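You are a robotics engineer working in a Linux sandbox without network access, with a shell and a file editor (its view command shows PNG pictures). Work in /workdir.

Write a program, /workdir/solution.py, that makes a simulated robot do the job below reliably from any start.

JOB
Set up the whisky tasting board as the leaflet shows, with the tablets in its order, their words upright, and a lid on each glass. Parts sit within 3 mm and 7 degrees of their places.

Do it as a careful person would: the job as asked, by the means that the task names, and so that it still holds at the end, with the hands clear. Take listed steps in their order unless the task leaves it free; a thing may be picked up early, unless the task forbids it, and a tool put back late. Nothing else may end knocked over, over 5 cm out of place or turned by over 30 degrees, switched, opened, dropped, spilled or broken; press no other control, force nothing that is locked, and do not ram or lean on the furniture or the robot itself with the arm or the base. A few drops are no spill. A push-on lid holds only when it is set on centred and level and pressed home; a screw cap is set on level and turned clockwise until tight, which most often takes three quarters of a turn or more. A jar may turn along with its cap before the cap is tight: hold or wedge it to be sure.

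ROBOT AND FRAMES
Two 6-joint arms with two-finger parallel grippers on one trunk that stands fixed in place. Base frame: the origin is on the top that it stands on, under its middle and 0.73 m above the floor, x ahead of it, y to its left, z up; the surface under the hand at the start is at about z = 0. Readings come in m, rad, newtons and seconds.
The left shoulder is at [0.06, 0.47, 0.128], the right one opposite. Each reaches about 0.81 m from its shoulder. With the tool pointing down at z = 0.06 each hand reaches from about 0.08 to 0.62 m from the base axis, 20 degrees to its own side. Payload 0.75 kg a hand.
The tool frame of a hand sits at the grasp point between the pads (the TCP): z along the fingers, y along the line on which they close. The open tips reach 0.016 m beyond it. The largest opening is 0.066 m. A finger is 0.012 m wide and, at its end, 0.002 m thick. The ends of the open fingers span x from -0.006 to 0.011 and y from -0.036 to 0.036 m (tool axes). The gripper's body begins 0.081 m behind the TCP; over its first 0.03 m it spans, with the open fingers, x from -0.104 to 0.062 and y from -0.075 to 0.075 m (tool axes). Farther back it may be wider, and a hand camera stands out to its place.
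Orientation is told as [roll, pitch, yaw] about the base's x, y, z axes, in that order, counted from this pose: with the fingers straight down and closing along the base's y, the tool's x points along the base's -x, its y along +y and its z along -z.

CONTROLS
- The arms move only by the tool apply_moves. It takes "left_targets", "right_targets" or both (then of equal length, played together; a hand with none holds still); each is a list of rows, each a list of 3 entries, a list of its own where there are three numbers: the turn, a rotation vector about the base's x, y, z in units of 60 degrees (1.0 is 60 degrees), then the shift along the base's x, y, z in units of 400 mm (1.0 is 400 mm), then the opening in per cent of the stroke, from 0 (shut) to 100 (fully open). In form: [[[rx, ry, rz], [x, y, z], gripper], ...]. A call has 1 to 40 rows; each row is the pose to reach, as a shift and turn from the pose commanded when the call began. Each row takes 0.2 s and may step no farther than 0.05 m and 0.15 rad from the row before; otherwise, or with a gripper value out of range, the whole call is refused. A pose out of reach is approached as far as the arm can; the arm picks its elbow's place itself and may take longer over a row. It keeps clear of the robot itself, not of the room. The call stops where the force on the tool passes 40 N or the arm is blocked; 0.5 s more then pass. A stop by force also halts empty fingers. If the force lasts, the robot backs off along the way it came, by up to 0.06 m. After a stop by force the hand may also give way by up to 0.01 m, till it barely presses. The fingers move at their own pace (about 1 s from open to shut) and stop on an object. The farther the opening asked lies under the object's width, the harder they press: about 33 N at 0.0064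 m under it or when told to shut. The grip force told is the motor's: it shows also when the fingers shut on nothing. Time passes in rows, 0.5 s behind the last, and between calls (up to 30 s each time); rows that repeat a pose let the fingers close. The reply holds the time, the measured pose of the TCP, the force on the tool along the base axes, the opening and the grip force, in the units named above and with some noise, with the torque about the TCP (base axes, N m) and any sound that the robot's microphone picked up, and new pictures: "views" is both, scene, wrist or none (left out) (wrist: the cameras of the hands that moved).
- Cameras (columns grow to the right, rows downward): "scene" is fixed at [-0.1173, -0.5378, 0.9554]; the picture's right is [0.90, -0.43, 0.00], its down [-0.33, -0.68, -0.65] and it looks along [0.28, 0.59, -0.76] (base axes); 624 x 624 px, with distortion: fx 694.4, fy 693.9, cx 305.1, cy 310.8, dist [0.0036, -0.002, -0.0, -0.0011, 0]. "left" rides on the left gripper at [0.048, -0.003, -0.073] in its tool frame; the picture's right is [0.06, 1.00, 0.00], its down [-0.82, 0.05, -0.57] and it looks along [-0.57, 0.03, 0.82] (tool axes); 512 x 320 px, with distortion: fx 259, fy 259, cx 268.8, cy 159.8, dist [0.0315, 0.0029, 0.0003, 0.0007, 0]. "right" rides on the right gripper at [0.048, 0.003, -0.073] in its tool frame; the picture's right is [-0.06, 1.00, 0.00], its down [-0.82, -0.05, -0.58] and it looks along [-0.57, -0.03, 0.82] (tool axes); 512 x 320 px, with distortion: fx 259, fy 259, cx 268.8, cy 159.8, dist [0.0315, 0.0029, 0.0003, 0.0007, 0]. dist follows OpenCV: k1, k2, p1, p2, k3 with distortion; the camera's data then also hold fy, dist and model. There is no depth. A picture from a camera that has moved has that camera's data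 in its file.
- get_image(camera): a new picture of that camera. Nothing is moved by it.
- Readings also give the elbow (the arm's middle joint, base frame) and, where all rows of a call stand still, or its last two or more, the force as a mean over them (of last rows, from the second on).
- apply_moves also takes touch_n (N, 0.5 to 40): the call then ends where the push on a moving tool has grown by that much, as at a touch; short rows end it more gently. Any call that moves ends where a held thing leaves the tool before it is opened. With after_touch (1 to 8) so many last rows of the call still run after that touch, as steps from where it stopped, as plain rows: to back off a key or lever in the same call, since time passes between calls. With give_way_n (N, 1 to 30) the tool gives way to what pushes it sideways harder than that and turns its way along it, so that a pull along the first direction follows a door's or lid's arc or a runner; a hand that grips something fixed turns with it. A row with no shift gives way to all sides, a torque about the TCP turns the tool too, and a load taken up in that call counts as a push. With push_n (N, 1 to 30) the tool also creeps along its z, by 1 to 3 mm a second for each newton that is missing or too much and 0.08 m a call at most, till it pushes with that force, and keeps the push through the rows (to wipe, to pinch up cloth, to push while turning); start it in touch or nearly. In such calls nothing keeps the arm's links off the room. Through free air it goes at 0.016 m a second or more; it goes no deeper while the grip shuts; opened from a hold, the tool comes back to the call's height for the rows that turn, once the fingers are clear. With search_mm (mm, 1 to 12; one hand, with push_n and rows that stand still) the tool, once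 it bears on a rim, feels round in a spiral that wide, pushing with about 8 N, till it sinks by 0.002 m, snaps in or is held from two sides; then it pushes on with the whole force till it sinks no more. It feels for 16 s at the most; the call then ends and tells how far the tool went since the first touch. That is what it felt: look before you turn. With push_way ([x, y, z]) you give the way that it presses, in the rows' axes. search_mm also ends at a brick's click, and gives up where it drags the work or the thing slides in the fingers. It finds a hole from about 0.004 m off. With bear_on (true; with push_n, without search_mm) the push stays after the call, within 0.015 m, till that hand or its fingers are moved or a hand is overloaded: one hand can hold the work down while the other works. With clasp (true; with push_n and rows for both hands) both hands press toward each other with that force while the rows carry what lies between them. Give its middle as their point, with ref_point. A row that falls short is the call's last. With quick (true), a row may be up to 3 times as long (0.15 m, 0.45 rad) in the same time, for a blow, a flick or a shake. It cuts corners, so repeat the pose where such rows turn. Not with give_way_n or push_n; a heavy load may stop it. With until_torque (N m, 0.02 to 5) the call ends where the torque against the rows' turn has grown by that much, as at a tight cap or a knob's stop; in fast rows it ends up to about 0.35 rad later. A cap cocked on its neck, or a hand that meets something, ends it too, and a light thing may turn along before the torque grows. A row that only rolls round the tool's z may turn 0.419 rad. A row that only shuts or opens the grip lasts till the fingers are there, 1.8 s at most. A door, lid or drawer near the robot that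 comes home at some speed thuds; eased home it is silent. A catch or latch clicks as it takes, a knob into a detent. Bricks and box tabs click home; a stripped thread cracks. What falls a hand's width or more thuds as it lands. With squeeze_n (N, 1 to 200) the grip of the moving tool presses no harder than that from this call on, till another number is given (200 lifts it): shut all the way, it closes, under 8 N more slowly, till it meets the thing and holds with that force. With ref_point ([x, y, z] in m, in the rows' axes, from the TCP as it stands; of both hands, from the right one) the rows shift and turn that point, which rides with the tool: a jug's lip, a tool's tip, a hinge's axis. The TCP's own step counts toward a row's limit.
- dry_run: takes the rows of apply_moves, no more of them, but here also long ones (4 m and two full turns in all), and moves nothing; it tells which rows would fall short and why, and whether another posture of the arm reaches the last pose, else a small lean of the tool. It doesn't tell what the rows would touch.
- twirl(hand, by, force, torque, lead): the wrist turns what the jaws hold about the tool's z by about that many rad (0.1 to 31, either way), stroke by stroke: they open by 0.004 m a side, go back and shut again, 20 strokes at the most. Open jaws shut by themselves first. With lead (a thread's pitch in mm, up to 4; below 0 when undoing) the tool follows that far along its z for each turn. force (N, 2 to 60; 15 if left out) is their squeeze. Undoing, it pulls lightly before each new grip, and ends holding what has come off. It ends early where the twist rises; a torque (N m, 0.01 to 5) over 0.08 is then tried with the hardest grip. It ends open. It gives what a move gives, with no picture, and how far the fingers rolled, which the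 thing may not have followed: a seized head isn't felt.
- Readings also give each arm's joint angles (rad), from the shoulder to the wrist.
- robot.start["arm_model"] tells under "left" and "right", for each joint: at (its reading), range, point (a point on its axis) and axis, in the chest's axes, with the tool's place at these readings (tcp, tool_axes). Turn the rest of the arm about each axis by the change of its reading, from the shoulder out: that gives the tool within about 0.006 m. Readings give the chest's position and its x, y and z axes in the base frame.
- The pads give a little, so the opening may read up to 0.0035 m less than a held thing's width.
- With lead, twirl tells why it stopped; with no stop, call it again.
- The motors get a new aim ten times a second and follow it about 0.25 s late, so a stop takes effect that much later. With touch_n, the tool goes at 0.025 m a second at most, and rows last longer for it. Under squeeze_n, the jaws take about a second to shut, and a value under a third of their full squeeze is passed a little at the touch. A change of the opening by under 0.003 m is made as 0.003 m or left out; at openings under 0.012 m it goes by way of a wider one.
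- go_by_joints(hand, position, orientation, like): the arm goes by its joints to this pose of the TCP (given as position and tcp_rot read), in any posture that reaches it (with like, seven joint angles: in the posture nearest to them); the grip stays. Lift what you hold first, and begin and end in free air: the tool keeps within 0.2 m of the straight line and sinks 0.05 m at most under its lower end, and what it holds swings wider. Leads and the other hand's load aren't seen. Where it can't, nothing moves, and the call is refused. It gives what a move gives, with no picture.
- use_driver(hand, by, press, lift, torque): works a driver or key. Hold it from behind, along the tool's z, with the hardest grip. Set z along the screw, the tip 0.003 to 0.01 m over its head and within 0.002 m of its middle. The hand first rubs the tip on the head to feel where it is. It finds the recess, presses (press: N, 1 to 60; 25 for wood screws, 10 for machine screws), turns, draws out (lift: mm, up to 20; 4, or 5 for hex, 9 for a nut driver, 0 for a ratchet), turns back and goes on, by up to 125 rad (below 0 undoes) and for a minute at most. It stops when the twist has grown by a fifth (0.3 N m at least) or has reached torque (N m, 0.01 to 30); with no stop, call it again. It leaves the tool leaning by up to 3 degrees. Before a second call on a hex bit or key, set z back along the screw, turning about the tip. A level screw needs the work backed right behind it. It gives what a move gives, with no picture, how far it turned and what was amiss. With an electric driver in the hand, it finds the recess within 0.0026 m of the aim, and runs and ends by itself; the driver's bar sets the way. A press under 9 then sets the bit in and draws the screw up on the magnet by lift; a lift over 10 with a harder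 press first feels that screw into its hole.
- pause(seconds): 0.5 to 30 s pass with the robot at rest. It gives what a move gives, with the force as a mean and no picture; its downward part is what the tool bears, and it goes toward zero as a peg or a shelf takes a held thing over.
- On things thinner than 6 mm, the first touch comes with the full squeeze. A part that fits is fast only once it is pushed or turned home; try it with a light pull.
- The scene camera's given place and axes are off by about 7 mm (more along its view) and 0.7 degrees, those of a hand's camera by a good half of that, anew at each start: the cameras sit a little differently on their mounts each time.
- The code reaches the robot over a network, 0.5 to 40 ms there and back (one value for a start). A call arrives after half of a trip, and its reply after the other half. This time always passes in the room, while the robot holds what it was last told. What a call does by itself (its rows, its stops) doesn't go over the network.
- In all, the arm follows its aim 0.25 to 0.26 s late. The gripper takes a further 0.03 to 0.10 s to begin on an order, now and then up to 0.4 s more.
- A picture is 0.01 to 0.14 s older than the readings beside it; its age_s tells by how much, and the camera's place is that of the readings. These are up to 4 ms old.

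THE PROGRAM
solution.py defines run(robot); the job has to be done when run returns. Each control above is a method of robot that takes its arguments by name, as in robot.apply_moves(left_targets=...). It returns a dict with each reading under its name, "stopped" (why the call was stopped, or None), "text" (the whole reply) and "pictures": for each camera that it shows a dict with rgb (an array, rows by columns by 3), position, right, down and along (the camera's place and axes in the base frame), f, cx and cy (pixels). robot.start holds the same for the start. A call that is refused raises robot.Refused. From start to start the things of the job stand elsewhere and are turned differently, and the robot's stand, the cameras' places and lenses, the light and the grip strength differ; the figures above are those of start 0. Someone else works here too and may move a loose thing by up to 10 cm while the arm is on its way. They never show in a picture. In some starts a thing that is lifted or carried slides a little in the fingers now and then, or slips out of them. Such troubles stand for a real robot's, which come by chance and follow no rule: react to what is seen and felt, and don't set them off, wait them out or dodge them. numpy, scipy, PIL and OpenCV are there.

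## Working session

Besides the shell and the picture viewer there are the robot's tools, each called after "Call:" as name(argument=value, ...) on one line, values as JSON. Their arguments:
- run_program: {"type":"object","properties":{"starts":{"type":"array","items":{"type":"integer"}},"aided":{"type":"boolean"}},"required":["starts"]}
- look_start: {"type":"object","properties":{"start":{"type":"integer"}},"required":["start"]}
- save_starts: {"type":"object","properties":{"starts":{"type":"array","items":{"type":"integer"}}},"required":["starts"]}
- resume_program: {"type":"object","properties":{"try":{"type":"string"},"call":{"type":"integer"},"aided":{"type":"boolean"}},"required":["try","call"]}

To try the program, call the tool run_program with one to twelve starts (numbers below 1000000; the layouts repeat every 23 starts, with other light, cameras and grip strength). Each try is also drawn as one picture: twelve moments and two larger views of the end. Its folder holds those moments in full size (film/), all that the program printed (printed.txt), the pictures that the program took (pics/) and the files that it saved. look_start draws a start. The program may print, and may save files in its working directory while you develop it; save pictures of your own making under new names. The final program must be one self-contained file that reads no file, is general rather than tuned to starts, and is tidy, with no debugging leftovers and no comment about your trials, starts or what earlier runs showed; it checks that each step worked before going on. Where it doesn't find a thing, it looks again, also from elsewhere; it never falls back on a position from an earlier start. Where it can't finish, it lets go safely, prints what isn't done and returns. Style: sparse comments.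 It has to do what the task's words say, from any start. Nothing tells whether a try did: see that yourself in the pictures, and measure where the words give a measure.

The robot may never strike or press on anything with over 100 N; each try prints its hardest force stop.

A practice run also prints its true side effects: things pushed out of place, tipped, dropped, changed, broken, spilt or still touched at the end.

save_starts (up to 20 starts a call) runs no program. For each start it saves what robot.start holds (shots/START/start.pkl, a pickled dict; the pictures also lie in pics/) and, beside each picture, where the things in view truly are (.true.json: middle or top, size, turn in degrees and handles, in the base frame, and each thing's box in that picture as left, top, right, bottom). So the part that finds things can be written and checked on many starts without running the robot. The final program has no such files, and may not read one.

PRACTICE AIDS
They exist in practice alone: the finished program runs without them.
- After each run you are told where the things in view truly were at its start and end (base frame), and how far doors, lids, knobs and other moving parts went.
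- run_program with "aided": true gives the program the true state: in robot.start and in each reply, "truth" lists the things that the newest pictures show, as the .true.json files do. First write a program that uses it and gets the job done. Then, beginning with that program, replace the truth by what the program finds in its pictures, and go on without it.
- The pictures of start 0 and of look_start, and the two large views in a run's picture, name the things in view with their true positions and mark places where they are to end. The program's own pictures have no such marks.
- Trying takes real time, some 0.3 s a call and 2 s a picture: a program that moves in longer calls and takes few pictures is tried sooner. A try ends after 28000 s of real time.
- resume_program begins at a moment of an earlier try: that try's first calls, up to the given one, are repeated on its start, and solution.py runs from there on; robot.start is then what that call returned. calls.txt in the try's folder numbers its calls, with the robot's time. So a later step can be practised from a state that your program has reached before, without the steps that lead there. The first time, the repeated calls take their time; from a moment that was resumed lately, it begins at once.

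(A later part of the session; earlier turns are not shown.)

```bash
cd /workdir && cat src/k_handling.py src/l_job.py
```

```text
# ---------------------------------------------------------------- taking and putting

HELD_PLAY = (2, 3, 2, 3, 1, 3)
# Searches for a thing that has slid: how much the picture is shrunk, the turns and shifts tried, and the fit's spreads.
SLIDES = [(1, grid([0], np.arange(-30, 31, 2), [0], np.arange(-9, 10), [0], np.arange(-8, 16)), FINE),
          (3, grid(np.arange(-27, 28, 3), np.arange(-36, 37, 3), [0], np.arange(-6, 7, 3), [0], np.arange(-6, 19, 3)), COARSE)]

Hold = namedtuple("Hold", "arm thing origin")


def fit_held(outline, pose, view):
    """Fits a thing between the fingers, where it was or, if that matches clearly better, where it has slid to."""
    view = view.copy(spare=3 * MM)
    pivot = view.tool @ shift(PAD)
    points = outline.seen_from((inverse(pose) @ view.pose)[:3, 3])[0]
    fits = [fit(outline, pose, [view], HELD_PLAY, pivot, spreads) for spreads in ((1.5, 1.5, 1.5), FINE)]

    def merit(found):
        moved = norm(carry(found.pose - pose, points), axis=1).mean()
        return found.closeness * min(found.count / (0.85 * fits[0].count + 1), 1) - min(0.025 * moved / MM, 0.15)

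    for shrink, steps, spreads in SLIDES:
        moves = pivot @ twist(steps * np.repeat([DEG, MM], 3)) @ inverse(pivot)
        total, sight = match(outline, pose, moves, [view.copy(shrink, 3 * MM)], 2)
        scores = total / (sight + 0.1 * shrink - 0.05)
        for _ in range(6 + 2 * shrink):
            pick = scores.argmax()
            scores[norm((steps - steps[pick]) * [0.5, 0.5, 0, 1, 0, 1], axis=1) < 2.5 + shrink / 2] = 0
            fits.append(fit(outline, moves[pick] @ pose, [view], HELD_PLAY, pivot, spreads))
        best = max(fits, key=merit)
        note("  slid?", fits[0].closeness, fits[0].count, best.closeness, best.count, delta(fits[0].pose, best.pose))
        if best.closeness > 0.6:
            break
    return best


def has_slid(before, after):
    change = untwist(shift(-PAD) @ after @ inverse(before) @ shift(PAD))
    return norm(change[:3]) > 7 * DEG or norm(change[3:]) > 8 * MM


def foot_bias(pose, view):
    """The bowl bends the view of a held glass. Tells how to tip its fit so that the foot lies on its faint outline."""
    eye = (inverse(pose) @ view.pose)[:3, 3]
    arc = circle(26.3, 2, 150) * MM
    clear = norm(np.cross(unit(arc - eye), Z * Glass.waist - eye), axis=1) > 30.5 * MM
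    arc = arc[clear & view.shows(view.project(carry(pose, arc)))]
    if len(arc) < 45:
        return np.eye(4)
    offsets = grid(*[np.arange(-15, 16) * 0.2 * MM] * 2, [0])
    light = np.log(view.image.mean(-1) + 15)
    inner, on, outer = (sample(light, view.project(carry(pose, arc * size + offsets[:, None]))) for size in (0.965, 1, 1.035))
    scores = np.sqrt(np.minimum(abs(inner + outer - 2 * on), 0.1)).mean(1)
    offset = offsets[scores.argmax()]
    note("foot", len(arc), offset / MM, scores.max() / np.median(scores))
    if scores.max() < 1.4 * np.median(scores) or norm(offset) > 2.7 * MM:
        return np.eye(4)
    top = shift(Z * Glass.height)
    return top @ twist(np.r_[np.cross(offset, Z) / Glass.height, 0, 0, 0]) @ inverse(top)


def advance(arm, held, goal, way, short, step=3 * MM, mouth=-np.inf):
    """Brings a frame that rides with the tool along the line through a goal, till it is so far short of it or meets something.

    It enters the mouth of a hole only when in line, and within it keeps to the line that it is on. Returns how far it
    still is from the goal, and by how much it pushes on.
    """
    pushed, waits, target = 0.0, 0, goal[:3, 3]
    for _ in range(40):
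        now = arm.pose @ held
        error = target - now[:3, 3]
        left = error @ way
        aside = error - way * left
        if left < mouth - 2.5 * MM:
            target, aside, mouth = target - aside, 0 * aside, -np.inf
        in_line, there = norm(aside) < (0.6 + 0.06 * waits) * MM or waits > 5, left < short + 1 * MM
        resisted = -arm.force @ way > (5.5 if pushed > 3 * MM else 13)
        if (there and in_line) or resisted or pushed > (1.5 if left < 1.2 * MM else 9) * MM:
            break
        waiting = there or (0 < left - mouth < 4 * MM and not in_line)
        ahead, waits = 0.0 if waiting else min(left - short, step), waits + waiting
        spin = Rotation.from_matrix(goal[:3, :3] @ now[:3, :3].T).as_rotvec()[2]
        loose = pushed < 1 * MM or -arm.force @ way < 5
        aside *= 0.7 * loose * (abs(aside) > 0.25 * MM)
        if arm.steer(now[:3, 3], way, ahead, aside, 0.6 * spin * (abs(spin) > 0.4 * DEG) * loose):
            raise Trouble("the %s hand was stopped" % arm.name)
        progress = (arm.pose @ held - now)[:3, 3] @ way
        pushed = max(pushed + ahead - progress, 0) if progress < max(0.45 * ahead, 0.5 * MM) else 0.0
        note("  step", round(ahead / MM, 1), delta(goal, arm.pose @ held), arm.force, round(pushed / MM, 1))
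    return (target - (arm.pose @ held)[:3, 3]) @ way, pushed


class Handler(Lookout):
    """Takes and puts things by sight."""

    def sight(self, arm, thing, least=0.42):
        view = arm.look()
        if self.refit(thing, [view]) < least:
            self.scene.things.remove(thing)
            raise Trouble("the %s is not where it was" % thing.name)
        return view

    def feel_hold(self, arm, thing):
        if abs(arm.width - thing.kind.width) > 6 * MM:
            raise Trouble("the %s is not in the fingers" % thing.name)
        thing.pose = arm.pose @ thing.grip

    def check_hold(self, arm, thing):
        """Looks how the thing sits in the fingers now."""
        view = arm.look()
        self.feel_hold(arm, thing)
        found = fit_held(thing.kind.in_hand, thing.pose @ inverse(thing.bias), view)
        note("in hand", thing.name, found.support, found.count, delta(thing.pose, found.pose @ thing.bias), arm.width / MM, mark(view, thing.kind.in_hand, found.pose))
        thing.pose = found.pose @ thing.bias
        thing.grip = inverse(view.tool) @ thing.pose
        return view

    def check_board(self, view, near):
        """The board's pose as a view shows it, which holds best near a given spot."""
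        self.scene.mask(view)
        fits = [fit(BOARD_OUTLINE, self.scene.board, [view], (0.1, 0.1, 0.3 * play, play, play, 0.5), shift(near[:3, 3]), spreads)
                for play, spreads in ((0.7, (2, 1.5, 1, 1)), (4, (8, 6, 4, 3, 2, 1.5, 1)))]
        moved = fits[1].count > 25 and fits[1].support > fits[0].support + 0.12
        found = fits[int(moved)]
        note("board", [round(float(f.support), 2) for f in fits], found.count, delta(near, found.pose @ inverse(self.scene.board) @ near), mark(view, BOARD_OUTLINE, found.pose))
        if found.count > 25 and found.support < 0.5:
            raise Trouble("the board is not where it was")
        if moved or (found.count > 80 and gap(near, found.pose @ inverse(self.scene.board) @ near) > 1 * MM):
            self.scene.move_board(found.pose)
        return found.pose

    def take(self, thing, plan):
        arm, grip, kind = plan.arm, plan.grip, thing.kind
        arm.opening = kind.opening
        self.go(arm, arm.state_of(backed(thing.pose @ inverse(grip), kind.hover)))
        self.sight(arm, thing)
        tool = thing.pose @ inverse(grip)
        arm.slide(backed(tool, 15 * MM))
        left, pushed = advance(arm, np.eye(4), tool, tool[:3, 2], 0.5 * MM, 4 * MM)
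        if left > 3.5 * MM:
            raise Trouble("the fingers don't get round the %s" % thing.name)
        if -arm.force @ tool[:3, 2] > 8:
            arm.steer(tool[:3, 3], tool[:3, 2], -pushed - 1.5 * MM, np.zeros(3))
        self.sight(arm, thing, 0.3)
        note("in tool", delta(grip, inverse(arm.pose) @ thing.pose))
        arm.grip(0, squeeze_n=kind.squeeze)
        note("gripped", arm.width / MM, arm.reply[arm.name + "_grip_force"], delta(tool, arm.pose))
        self.held = Hold(arm, thing, thing.pose)
        thing.grip, thing.place, thing.bias = inverse(arm.pose) @ thing.pose, None, np.eye(4)
        self.feel_hold(arm, thing)
        if arm.slide(raised(arm.pose, kind.depth + 22 * MM)):
            raise Trouble("lifting the %s was stopped" % thing.name)
        view = self.check_hold(arm, thing)
        if kind is Glass:
            thing.bias = foot_bias(thing.pose, view)
            thing.grip = thing.grip @ thing.bias

    def locate(self, view, place, goal):
        """Where a view puts a goal on the board. A lid goes by the rim of its glass."""
        scene, local = self.scene, inverse(self.scene.board) @ goal
        glass = place.under and scene.holder(place.under)
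        scene.mask(view, [glass])
        bare = view.free.copy()
        board = self.check_board(view, goal)
        if not glass:
            return board @ local
        view.free, pose = bare, board @ place.under.local
        found = fit(Glass.outline, glass.pose, [view], (0.05, 0.05, 0.05, 1, 1, 0.3), spreads=FINE)
        note("rim", found.support, found.count, delta(pose, found.pose), mark(view, Glass.outline, found.pose))
        if found.count > 15 and found.support > 0.7:
            glass.pose = shift((found.pose - glass.pose)[:3, 3] * [1, 1, 0]) @ glass.pose
        return shift((glass.pose - pose)[:3, 3] * [0.7, 0.7, 0]) @ board @ local

    def replan(self, arm, thing, goals):
        """The easiest of these goals for a thing as it sits in the fingers now."""
        tools = goals @ inverse(thing.grip)
        costs = stance_costs(self.space(arm, thing.kind.opening, without=[thing]), thing.kind, tools)
        costs += 3 * norm((arm.state_of(tools) - arm.state) * STRIDE, axis=1)
        note("REPLAN", costs.min())
        if np.isinf(costs.min()):
            raise Trouble("there is no room to set the %s down" % thing.name)
        return Plan(costs.min(), arm, thing.grip, goals[costs.argmin()])

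    def put(self, thing, plan, depth, place=None):
        """Lowers the held thing to a goal that lies so deep in a hole, and lets it go once it bears there."""
        arm, kind, scene, board = plan.arm, thing.kind, self.scene, self.scene.board

        def goal():
            return scene.board @ inverse(board) @ plan.goal if place else plan.goal

        def aim():
            view = self.check_hold(arm, thing)
            return self.locate(view, place, goal()) if place else goal()

        nudge, misses, there = np.zeros(3), 0, False
        for _ in range(8):
            if has_slid(plan.grip, thing.grip):
                plan, board, there = self.replan(arm, thing, turned_alike(kind, goal())), scene.board, False
            if not there:
                self.go(arm, arm.state_of(raised(goal(), depth + 28 * MM) @ inverse(thing.grip)), load_of(kind, thing.grip), [thing])
            spot, there = aim(), True
            if has_slid(plan.grip, thing.grip):
                continue
            arm.slide(raised(spot, depth + 16 * MM) @ inverse(thing.grip), 4 * MM)
            advance(arm, thing.grip, spot, -Z, depth + 7 * MM)
            grip, spot = thing.grip, shift(nudge) @ aim()
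            if has_slid(grip, thing.grip):
                arm.slide(raised(arm.pose, 20 * MM))
                continue
            grip = thing.grip
            left, pushed = advance(arm, grip, spot, -Z, -6 * MM, 2 * MM, depth or -np.inf)
            bears = pushed > 0 or arm.force[2] > 13
            arm.steer(thing.pose[:3, 3], -Z, -pushed, np.zeros(3))
            (self.feel_hold if kind is Tablet else self.check_hold)(arm, thing)
            height = max(left, (thing.pose - spot)[2, 3] - 1.5 * MM)
            note("DOWN", left / MM, pushed / MM, delta(spot, thing.pose), arm.force)
            if bears and height < (0.45 * depth or 8 * MM) and gap(spot, thing.pose) < 5 * MM and tilt_of(thing.pose) < 6 * DEG:
                return self.release(arm, thing)
            # A thing that bears on one side of a rim swings toward that side.
            swing = (thing.pose - arm.pose @ grip)[:3, 3] * [1, 1, 0]
            nudge = 1.1 * MM * (-unit(swing) if norm(swing) > 1 * MM else turn(2, 2.4 * misses) @ X * (misses > 0))
            arm.slide(raised(arm.pose, depth + 25 * MM - left))
            misses += 1
            if misses == 5:
                break
        raise Trouble("the %s does not go home" % thing.name)

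    def release(self, arm, thing):
        arm.grip(thing.kind.opening)
        note("released", delta(thing.pose, arm.pose @ thing.grip))
        self.held = None
        arm.slide(backed(arm.pose, thing.kind.hover))

    def spots(self, thing, clear_of=None):
        """Some poses on the free table."""
        area = self.free(45 * MM, [thing]) & (MAP_XY[..., 0] > 0.06) & (MAP_XY[..., 0] < 0.5) & (MAP_XY[..., 1] > -0.2)
        if clear_of is not None:
            area &= norm(MAP_XY - clear_of[:2], axis=-1) > 0.15
        cells = peaks(self.rng.random(area.shape) * area, 0.03, 40)
        return [upright(*MAP_XY[cell], 0, self.rng.uniform(-np.pi, np.pi)) for cell in cells if area[cell]]

    def set_back(self, arm, thing, origin):
        """Sets a held thing down where it stood, else on the free table, else wherever it comes to bear."""
        kind = thing.kind
        for spots in ([origin] * (tilt_of(origin) < 0.1), [] if kind is Tablet else self.spots(thing)):
            with suppress(Trouble):
                self.feel_hold(arm, thing)
                if spots:
                    goals = np.concatenate([turned_alike(kind, spot) for spot in spots])
                    return self.put(thing, self.replan(arm, thing, goals), 10 * MM * (kind is Tablet))
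        note("let go", arm.width / MM)
        if abs(arm.width - kind.width) < 6 * MM:
            arm.slide(raised(arm.pose, -arm.pose[2, 3]), touch_n=8)
        self.focus, self.held = arm.pose[:3, 3], None
        self.scene.things.remove(thing)
        arm.grip(kind.opening)

    def let_go(self):
        """Empties the hands and takes them up."""
        if self.held:
            self.set_back(*self.held)
        for arm in self.arms:
            if arm.state[2] < CRUISE - 0.02:
                arm.slide(backed(arm.pose, 0.05))


# ---------------------------------------------------------------- the job

RELAY_COST = 1.5


@contextmanager
def trying(arm, tool):
    """Marks a stance as one to shun if the work there goes wrong."""
    try:
        yield
    except Trouble:
        arm.failures.append(arm.state_of(tool))
        raise


class Job(Handler):
    def __init__(self, robot):
        super().__init__(robot)
        self.held, self.focus, self.tries = None, None, Counter()

    def plans(self, thing, pose, goal, exact, without=()):
        spaces = [self.space(arm, thing.kind.opening, without=[thing, *without]) for arm in self.arms]
        return plan_moves(spaces, thing.kind, pose, turned_alike(thing.kind, goal), (20 if exact else 45) * DEG)

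    def relay(self, thing, goal, clear_of=None):
        """The best plan to set a thing down on the table so that it can go on to its goal from there."""
        options = []
        for spot in self.spots(thing, clear_of):
            for first in self.plans(thing, thing.pose, spot, False)[:1]:
                for second in self.plans(thing, spot, goal, True)[:1]:
                    options.append(first._replace(cost=first.cost + second.cost + RELAY_COST + 2 * gap(spot, thing.pose)))
        return min(options, key=lambda plan: plan.cost, default=None)

    def move(self, thing, plan, place):
        note("MOVE", thing.name, plan.arm.name, plan.cost, "pitch", plan.arm.state_of(thing.pose @ inverse(plan.grip))[4] / DEG, plan.arm.state_of(plan.goal @ inverse(plan.grip))[4] / DEG, "from", thing.pose[:3, 3] / MM, "to", plan.goal[:3, 3] / MM, bool(place))
        self.focus = thing.middle
        with trying(plan.arm, thing.pose @ inverse(plan.grip)):
            self.take(thing, plan)
        self.focus = plan.goal[:3, 3]
        with trying(plan.arm, plan.goal @ inverse(plan.grip)):
            self.put(thing, plan, thing.kind.depth if place else 0, place)
        view = self.sight(plan.arm, thing)
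        if place:
            # Only a lid has play enough to sit too far off.
            play = (2.7 + 0.5 * self.tries[place.name] if place.under else 6) * MM
            self.tries[place.name] += 1
            self.settle(thing, place, self.check_board(view, plan.goal), play)

    def fill(self, place):
        """Makes the next move toward filling a place."""
        scene, goal = self.scene, self.scene.goal(place)
        loose = [thing for thing in scene.things if not thing.place]
        fitting = [thing for thing in loose if (thing.kind, thing.tint) == (place.kind, place.tint)]
        self.focus = fitting[0].middle if fitting else goal[:3, 3]
        squatters = [thing for thing in loose if gaps_at(thing.solids(), goal[None], place.kind.balls)[0] < 0]
        fitting = [thing for thing in fitting if not set(squatters) - {thing}]
        options = [(plan, thing, place) for thing in fitting for plan in self.plans(thing, thing.pose, goal, True)[:1]]
        if place.kind is not Tablet and all(plan.cost > 3.5 for plan, _, _ in options):
            options += [(plan, thing, None) for thing in fitting for plan in [self.relay(thing, goal)] if plan]
        if not options:
            blockers = [(other, thing.middle) for thing in fitting for other in loose
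                        if other is not thing and self.plans(thing, thing.pose, goal, True, [other])]
            for other, spot in blockers + [(other, goal[:3, 3]) for other in squatters]:
                if other.kind is not Tablet:
                    own = next(own for own in scene.open_places() if own.kind is other.kind)
                    options += [(plan, other, None) for plan in [self.relay(other, scene.goal(own), spot)] if plan]
        if not options:
            raise Trouble("no way was found to bring the %s" % place.name)
        plan, thing, place = min(options, key=lambda option: option[0].cost)
        self.move(thing, plan, place)

    def work(self):
        """Fills the places in their order, and ends when a last look finds them all filled."""
        self.survey()
        troubles = 0
        for _ in range(50):
            try:
                if self.scene.open_places():
                    self.fill(self.scene.open_places()[0])
                else:
                    self.inspect()
                    if not self.scene.open_places():
                        return
            except Trouble as trouble:
                note("TROUBLE", trouble)
                troubles += 1
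                if troubles > 10:
                    raise
                self.let_go()
                self.look_again(self.focus)
        raise Trouble("it took too many moves")


def run(robot):
    job = Job(robot)
    try:
        job.work()
    except (Trouble, robot.Refused) as trouble:
        undone = ", ".join(place.name for place in job.scene.open_places())
        print("Stopped: %s. Not done: %s." % (trouble, undone or ("the last check" if job.scene.places else "the whole board")))
        job.let_go()
    for arm in job.arms:
        with suppress(Trouble):
            job.park(arm)
```

```bash
cd /workdir && cat src/g_scene.py src/j_lookout.py
```

```text
# ---------------------------------------------------------------- finding things

TINTS = {"yellow": (0.1, -1), "red": (1, 0.05), "blue": (-0.2, 1)}
NEUTRAL_HUE = np.array([0.08, -0.25])
RESTING_PLAY = (0.2, 0.2, 6, 4, 4, 1.5)
RACK_FLOOR = 5 * MM


def learn_table(views):
    """Takes the commonest hue that each camera sees before the robot for the table's."""
    points = grid(np.arange(0.1, 0.5, 0.01), np.arange(-0.2, 0.5, 0.01), [0])[None]
    for arm in {view.arm for view in views}:
        seen = [colours_at(view, points, 0.55) for view in views if view.arm is arm]
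        arm.table_hue = np.median(hues(np.vstack([colours[shown] for colours, shown in seen])), 0)


def is_table(view, colours):
    return norm(hues(colours) - view.arm.table_hue, axis=-1) < 0.13


def is_paper(view, colours):
    red, blue = np.moveaxis(hues(colours) - view.arm.table_hue, -1, 0)
    return (blue > 0.08) & (red < 0.25) & (colours[..., 1] > 110)


def has_tint(colours, tint):
    cast = hues(colours) - NEUTRAL_HUE
    return (cast @ unit(np.array(TINTS[tint])) > np.maximum(0.22, 0.92 * norm(cast, axis=-1))) & (colours.max(-1) > 45)


def steep_views(views, point, count=8):
    """The views that show a point best: from above and from near."""
    merits = []
    for view in views:
        seen = carry(inverse(view.pose), point[None])
        steepness = (view.pose[2, 3] - point[2]) / norm(seen)
        merits.append((seen[0, 2] > 0.02 and steepness > 0.55 and view.shows(view.pixels(seen))[0]) * steepness ** 2 / norm(seen))
    return [views[i] for i in np.argsort(merits)[::-1][:count] if merits[i] > 0]


def scan(outline, poses, views, area, tolerance=2):
    """For each cell of an area, how well the outline matches there in the best of the poses, and which that is."""
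    scores, picks = np.zeros(area.shape), np.zeros(area.shape, int)
    height = carry(poses[0], outline.seen_from(inverse(poses[0])[:3, 2])[0])[:, 2].mean()
    for i, j in grid(range(0, area.shape[0], 14), range(0, area.shape[1], 14)):
        tile = np.s_[i:i + 14, j:j + 14]
        cells = MAP_XY[tile][area[tile]]
        if len(cells):
            middle = cells.mean(0)
            moves = shift(np.c_[cells - middle, np.zeros(len(cells))])
            near = steep_views(views, np.r_[middle, height])
            results = [match(outline, upright(*middle) @ pose, moves, near, tolerance) for pose in poses]
            results = np.array([total / (sight + 0.15 * len(near) + 0.3) for total, sight in results])
            scores[tile][area[tile]], picks[tile][area[tile]] = results.max(0), results.argmax(0)
    return scores, picks


def headings(count, span=2 * np.pi):
    return [upright(0, 0, 0, yaw) for yaw in np.arange(count) * span / count]


def settle_fit(outline, pose, views, play=RESTING_PLAY):
    """Fits a thing that rests on something level."""
    middle = carry(pose, outline.seen_from(inverse(pose)[:3, 2])[0]).mean(0)
    return fit(outline, pose, steep_views(views, middle), play, shift(middle), (3, 2, 1.5, 1, 1))


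def find_upright(kind, views, area, count, floor):
    """Poses of round things that stand on a floor of this height."""
    scores, _ = scan(kind.body, [shift(Z * floor)], views, area)
    poses = []
    for cell in peaks(scores, 0.04, count + 2):
        pose = upright(*MAP_XY[cell], floor)
        if scores[cell] < 0.38:
            break
        if kind.heading:
            near, nudges = steep_views(views, pose[:3, 3] + Z * kind.height), shift(grid(*[[-CELL, 0, CELL]] * 2, [0]))
            pose = max((pose @ T for T in headings(36)), key=lambda T: match(kind.outline, T, nudges, near, 2)[0].max())
        found = settle_fit(kind.outline, pose, views)
        note("found?", kind.name, MAP_XY[cell] / MM, floor, scores[cell], found.support)
        if scores[cell] + found.support > kind.proof:
            poses.append(found.pose)
    return poses[:count]


def find_lying(kind, views, area, count):
    """Poses of things that lie on their side."""
    rests = [T @ kind.lying for T in headings(36)]
    scores, picks = scan(kind.side_outline, rests, views, area)
    fits = []
    for cell in peaks(scores, 0.03, count + 3):
        fits.append(settle_fit(kind.side_outline, upright(*MAP_XY[cell]) @ rests[picks[cell]], views))
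        note("lying?", kind.name, MAP_XY[cell] / MM, picks[cell], scores[cell], fits[-1].support)
    return [found.pose for found in sorted(fits, key=lambda found: -found.support)[:count] if found.support > 0.56]


def find_racked(tint, views, area):
    """The pose of the tablet of this tint, found by its top edge."""
    shares, counts = vote(views, RACK_FLOOR + Tablet.height, lambda view, colours: has_tint(colours, tint))
    scores, yaws = place_oblong(shares, (0.022, 0.004), 0.012, np.arange(0, 180, 6) * DEG)
    scores *= area * np.clip((counts - 1) / 4, 0, 1)
    for cell in peaks(scores, 0.03, 2):
        found = settle_fit(Tablet.outline, upright(*MAP_XY[cell], RACK_FLOOR, yaws[cell]), views, RESTING_PLAY[:5] + (0.05,))
        note("tablet?", tint, MAP_XY[cell] / MM, scores[cell], found.support)
        if scores[cell] > 0.3 and found.support > 0.62:
            return [found.pose]
    return []


def find_leaflets(views, table):
    """Poses of the leaning sheets, found by their lower edges."""
    paper = vote(views, 0.0, is_paper)[0] - table
    ticks, yaws, scores = np.arange(-85, 86) * CELL, np.arange(-130, -49, 2) * DEG, []
    for yaw in yaws:
        along, back = (grid(ticks, ticks) @ turn(2, yaw)[:2, :2]).T.reshape(2, len(ticks), -1)
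        inside = (abs(along) < 0.21) & (back > 0) & (back < 0.025)
        around = (abs(along) < 0.24) & (back > -0.015) & (back < 0.025) & ~inside
        scores.append(cv2.filter2D(paper, -1, inside / inside.sum() - around / around.sum()))
    scores, yaws = np.max(scores, 0), yaws[np.argmax(scores, 0)]
    guesses = [upright(*MAP_XY[cell], 0, yaws[cell]) for cell in peaks(scores, 0.38, 3) if scores[cell] > 0.65]
    return [fit(LEAFLET, T, views, (0.2, 0.2, 3, 8, 8, 1), spreads=(6, 4, 3, 2, 1.5, 1)).pose for T in guesses]


def read_order(leaflet, views):
    """The tints of the tablets in the leaflet's picture of the finished board, or None."""
    points = carry(leaflet @ LEAN, LEAFLET_TABLETS[:, None] + grid(*[np.arange(-2, 3) * MM] * 2, [0]))
    seen = [colours for colours, shown in (colours_at(view, points, -1) for view in views) if shown.all()]
    if not seen:
        return None
    casts = hues(np.median(seen, (0, 2))) - NEUTRAL_HUE
    agreement = {order: min(unit(cast) @ unit(np.array(TINTS[tint])) * min(norm(cast) / 0.25, 1) for cast, tint in zip(casts, order))
                 for order in permutations(TINTS)}
    order = max(agreement, key=agreement.get)
    note("order", order, agreement[order], casts.ravel())
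    return order if agreement[order] > 0.6 else None


def find_obstacles(views, area):
    """Stacks of boxes round whatever hides the table in an area, up to where the table shows past it."""
    _, labels = cv2.connectedComponents(cv2.morphologyEx(np.uint8(area), cv2.MORPH_OPEN, np.ones((3, 3))))
    solids = []
    for label in range(1, labels.max() + 1):
        cells = MAP_XY[labels == label]
        for height in (0.04, 0.07, 0.11, 0.15, 0.2):
            middle, size, angle = cv2.minAreaRect(np.float32(cells))
            solids.append(Solid(upright(*middle, 0, angle * DEG), 0, height + 0.005, CELL, np.array(size) / 2))
            note("obstacle", np.array(middle) / MM, np.array(size) / MM, height)
            seen = [(view, *colours_at(view, np.c_[cells, np.full(len(cells), height)][None])) for view in views]
            cells = cells[~np.any([shown & is_table(view, colours) for view, colours, shown in seen], 0)[0]]
            if len(cells) < 8:
                break
    return solids


# ---------------------------------------------------------------- what is where

UNKNOWN = [block((-1, -1, 0), (1, 1, 0.14)), block((0.51, -1, 0), (1, 1, 0.27))]
LID_SEAT = 118.5 * MM

Place = namedtuple("Place", "name kind tint local under")


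def board_places(order, far_first):
    """The places on the board, in the leaflet's order of steps."""
    def local(kind, x, y):
        return upright(x * MM, y * MM, BOARD_TOP * MM - kind.depth)

    stations = STATIONS[::-1] if far_first else STATIONS
    tablets = [Place(tint + " tablet", Tablet, tint, local(Tablet, x, SLOT_ROW), None) for x, tint in zip(STATIONS, order)]
    glasses = [Place("glass %d" % (STATIONS.index(x) + 1), Glass, None, local(Glass, x, GLASS_ROW), None) for x in stations]
    lids = [Place("lid on " + glass.name, Lid, None, raised(glass.local, LID_SEAT), glass) for glass in glasses]
    return tablets + glasses + lids + [Place("jug", Jug, None, local(Jug, JUG_SPOT, 0), None)]


class Thing:
    """A part. While it is held, grip is its pose in the tool's frame; once it sits on the board, place is where."""

    def __init__(self, kind, pose, tint=None):
        self.kind, self.pose, self.tint = kind, pose, tint
        self.name = "%s %s" % (tint, kind.name) if tint else kind.name
        self.grip = self.place = None
        self.bias = np.eye(4)

    @property
    def middle(self):
        return carry(self.pose, Z[None] * self.kind.waist)[0]

    @property
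    def outline(self):
        return self.kind.outline if tilt_of(self.pose) < 0.5 else self.kind.side_outline

    def solids(self):
        return [solid.moved(self.pose) for solid in self.kind.solids]


class Scene:
    """The table with its walls, what stands on it for good, and the things of the job."""

    def __init__(self):
        self.back, self.left = 0.63, 0.57
        self.unknown, self.fixed, self.things, self.places, self.board = UNKNOWN, [], [], [], None

    def move_board(self, pose):
        pose = upright(*pose[:2, 3], 0, yaw_of(pose))
        for thing in self.things:
            if thing.place:
                thing.pose = pose @ inverse(self.board) @ thing.pose
        self.board = pose

    def goal(self, place):
        return self.board @ place.local

    def holder(self, place):
        return next((thing for thing in self.things if thing.place is place), None)

    def open_places(self):
        return [place for place in self.places if not self.holder(place)]

    def lacking(self, kind, tint=None):
        wanted, known = ([(item.kind, item.tint) for item in items].count((kind, tint)) for items in (self.places, self.things))
        return wanted - known

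    def complete(self):
        return len(self.things) == len(self.places)

    def mask(self, view, without=()):
        """Leaves the things out of a view."""
        for thing in self.things:
            if thing not in without:
                view.hide(np.vstack([solid.corners() for solid in thing.solids()]), 3)

    def board_solid(self):
        return Solid(self.board, 0, BOARD_TOP * MM, 0, (0.17, 0.056))

    def parts(self, without=()):
        return [solid for thing in self.things if thing not in without for solid in thing.solids()]

    def standing(self, without=()):
        return TRUNK + self.fixed + ([] if self.board is None else [self.board_solid()]) + self.parts(without)

    def solids(self, without=()):
        solids = self.standing(without) + self.unknown + [block((-1, -1, -0.2), (1, 1, 0))]
        for inset, low, high in ((0.03, 0, 2), (0, 0.27, 0.35)):
            solids += [block((self.back + inset, -1, low), (2, 1, high)), block((-1, self.left + inset, low), (1, 2, high))]
        return solids

    def free(self, margin, more=(), without=()):
        """The cells of the table that lie so far from all that stands on it."""
        inside = (MAP_XY < [self.back - margin, self.left - margin]).all(-1)
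        return inside & cells_clear(self.standing(without) + list(more), margin, 0.01)

    def free_on_board(self, margin):
        return ~cells_clear([self.board_solid()], 0, 0.01) & cells_clear(self.parts(), margin, 0.03)


def cells_clear(solids, margin, height):
    points = np.dstack([MAP_XY, np.full(MAP_XY.shape[:2], height)]).reshape(-1, 3)
    area = np.ones(len(points), bool)
    for solid in solids:
        area &= solid.distance(points) > margin
    return area.reshape(MAP_XY.shape[:2])


# ---------------------------------------------------------------- keeping track

class Lookout(Hands):
    """Finds the things, and finds them again."""

    def calibrate(self, views):
        """Finds the board and, from it, the errors of both arms. Adds the views that this takes."""
        guesses = guess_board(views)
        results = [sight_board(view, guesses, True) for view in views]
        flips = [flip for flip, _ in results]
        flip = int(flips.count(1) > flips.count(0))
        sightings = [seen for way, seen in results if way == flip]
        if len(sightings) < 2:
            raise Trouble("the board was not found")
        for arm in self.arms:
            more = self.look_at_board(arm, guesses[flip], 7)
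            sightings += [sight_board(view, [guesses[flip]], True)[1] for view in more]
            views += more
        fingers = [sight_fingers([view for view in views if view.arm is arm]) for arm in self.arms]
        board, _ = calibrate(self.arms, guesses[flip], [s for s in sightings if s], fingers)
        for view in views:
            view.place()
        sightings = [sight_board(view, [board], False)[1] for view in views]
        self.scene.board, misfits = calibrate(self.arms, board, [s for s in sightings if s], fingers)
        note("misfits", len(misfits), np.percentile(misfits, [50, 90, 100]))
        for view in views:
            view.place()

    def read_leaflet(self, views):
        """Finds the table's walls and the leaflets, and reads the order of the tablets."""
        scene = self.scene
        learn_table(views)
        table = vote(views, 0.0, is_table)[0]
        leaflets = find_leaflets(views, table)
        order = next(filter(None, (read_order(leaflet, views) for leaflet in leaflets)), None)
        if order is None:
            raise Trouble("the leaflet could not be read")
        scene.back, scene.left = MAP_X[(table > 0.5).sum(1) > 10].max(), MAP_Y[(table > 0.5).sum(0) > 30].max()
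        scene.fixed = [solid.moved(leaflet) for leaflet in leaflets for solid in LEAFLET_SOLIDS]
        scene.places = board_places(order, scene.board[1, 0] < 0)
        self.leaflet_line = min(leaflet[0, 3] for leaflet in leaflets)

    def survey(self):
        """Looks round till the board, the leaflet and all parts are found."""
        scene, views = self.scene, []
        for last in (False, False, True):
            views += self.look_round()
            try:
                if scene.board is None:
                    self.calibrate(views)
                if not scene.places:
                    self.read_leaflet(views)
            except Trouble:
                if last:
                    raise
                continue
            self.find_missing(views)
            if scene.complete():
                break
        table, counts = vote(views, 0.0, is_table)
        before = (MAP_XY[..., 0] > 0.03) & (MAP_XY[..., 0] < self.leaflet_line)
        scene.fixed += find_obstacles(views, self.free(12 * MM) & (counts > 1) & (table < 0.3) & before)
        scene.unknown = []
        note("STATE", dump(self))

    def free(self, margin, without=()):
        return self.scene.free(margin, [solid for arm in self.arms for solid in arm.base], without)

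    def find_missing(self, views):
        scene, (table, counts) = self.scene, vote(views, 0.0, is_table)
        for tint in TINTS:
            for pose in find_racked(tint, views, counts > 1) if scene.lacking(Tablet, tint) else []:
                scene.things.append(Thing(Tablet, pose, tint))
                scene.fixed.append(Solid(pose, -RACK_FLOOR, 0.01, 0, (0.036, 0.016)))
        for floor, area in ((0, self.free(8 * MM)), (BOARD_TOP * MM, scene.free_on_board(8 * MM))):
            for kind in filter(scene.lacking, (Glass, Lid, Jug)):
                scene.things += [Thing(kind, pose) for pose in find_upright(kind, views, area & (counts > 1), scene.lacking(kind), floor)]
        if scene.lacking(Glass):
            area = self.free(15 * MM) & (counts > 3) & (blur(table, 6) > 0.6)
            scene.things += [Thing(Glass, pose) for pose in find_lying(Glass, views, area, scene.lacking(Glass))]

    def refit(self, thing, views):
        """Corrects the pose of a resting thing; tells how well it shows there."""
        fits = [fit(thing.outline, thing.pose, views, (0.3, 0.3, 3, 3, 3, 1), shift(thing.middle), spreads) for spreads in (FINE, COARSE)]
        found = fits[int(fits[1].support > fits[0].support + 0.05)]
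        note("refit", thing.name, [round(float(f.support), 2) for f in fits], found.count, delta(thing.pose, found.pose), mark(views[0], thing.outline, found.pose) if views else "")
        if found.support > 0.45:
            thing.pose = found.pose
        return found.support

    def settle(self, thing, place, board, play=6 * MM):
        """Counts a thing as placed if it shows in the place; the hole then fixes it better than sight does."""
        local = inverse(board) @ thing.pose
        goal = min(turned_alike(thing.kind, place.local), key=lambda T: abs(wrap(yaw_of(T) - yaw_of(local))))
        error = abs(untwist(inverse(goal) @ local))
        note("PLACED", thing.name, delta(board @ goal, thing.pose))
        thing.place = None
        if norm(error[3:5]) < play and error[5] < 6 * MM and norm(error[:3 if thing.kind.heading else 2]) < 5 * DEG:
            thing.pose, thing.place = self.scene.board @ goal, place

    def follow_board(self, views):
        """Finds the board anew if it does not show where it was; tells whether it is known now."""
        def fitted(guess):
            return fit(BOARD_OUTLINE, guess, views, (0.1, 0.1, 4, 10, 10, 0.5), spreads=COARSE)

        found = fitted(self.scene.board)
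        note("board again", found.support, found.count, delta(self.scene.board, found.pose))
        if found.count < 150:
            return True
        if found.support < 0.6:
            found = max(map(fitted, guess_board(views)), key=lambda found: found.support)
        if found.support >= 0.6:
            self.scene.move_board(found.pose)
        return found.support >= 0.6

    def look_again(self, spot):
        """Checks what is where, first round a spot, then everywhere till nothing is missing."""
        scene = self.scene
        for attempt in range(3):
            if attempt == 0:
                arm = min(self.arms, key=lambda arm: norm(arm.shoulder[:2] - spot[:2]))
                views = self.look_over(arm, spot * [1, 1, 0] + grid(*[np.arange(-0.12, 0.13, 0.03)] * 2, [0, 0.125]), 7)
            else:
                views = self.look_round()
            if not self.follow_board(views):
                continue
            for thing in list(scene.things):
                near = steep_views(views, thing.middle)
                if len(near) > 1 and not thing.place and self.refit(thing, near) < 0.4:
                    scene.things.remove(thing)
            for place in scene.open_places():
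                thing = Thing(place.kind, scene.goal(place), place.tint)
                if scene.lacking(place.kind, place.tint) and self.refit(thing, steep_views(views, thing.middle)) > 0.6:
                    scene.things.append(thing)
                    self.settle(thing, place, scene.board)
            self.find_missing(views)
            note("STATE", dump(self))
            if scene.complete():
                return

    def inspect(self):
        """Looks whether the parts still sit in their places. A glass is vouched for by its lid."""
        scene = self.scene
        things = [thing for thing in scene.things if thing.kind is not Glass]
        self.focus = scene.board[:3, 3]
        arm = min(self.arms, key=lambda arm: norm(arm.shoulder - self.focus))
        views = self.look_over(arm, np.array([thing.middle for thing in things]), 6, (0.22, 0.33))
        if not self.follow_board(views):
            raise Trouble("the board is not where it was")
        for thing in things:
            near = steep_views(views, thing.middle, 3)
            if near and self.refit(thing, near) < 0.45:
                scene.things.remove(thing)
            else:
                self.settle(thing, thing.place, scene.board, 3.5 * MM)
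        if not scene.complete():
            raise Trouble("a part has left its place")
```

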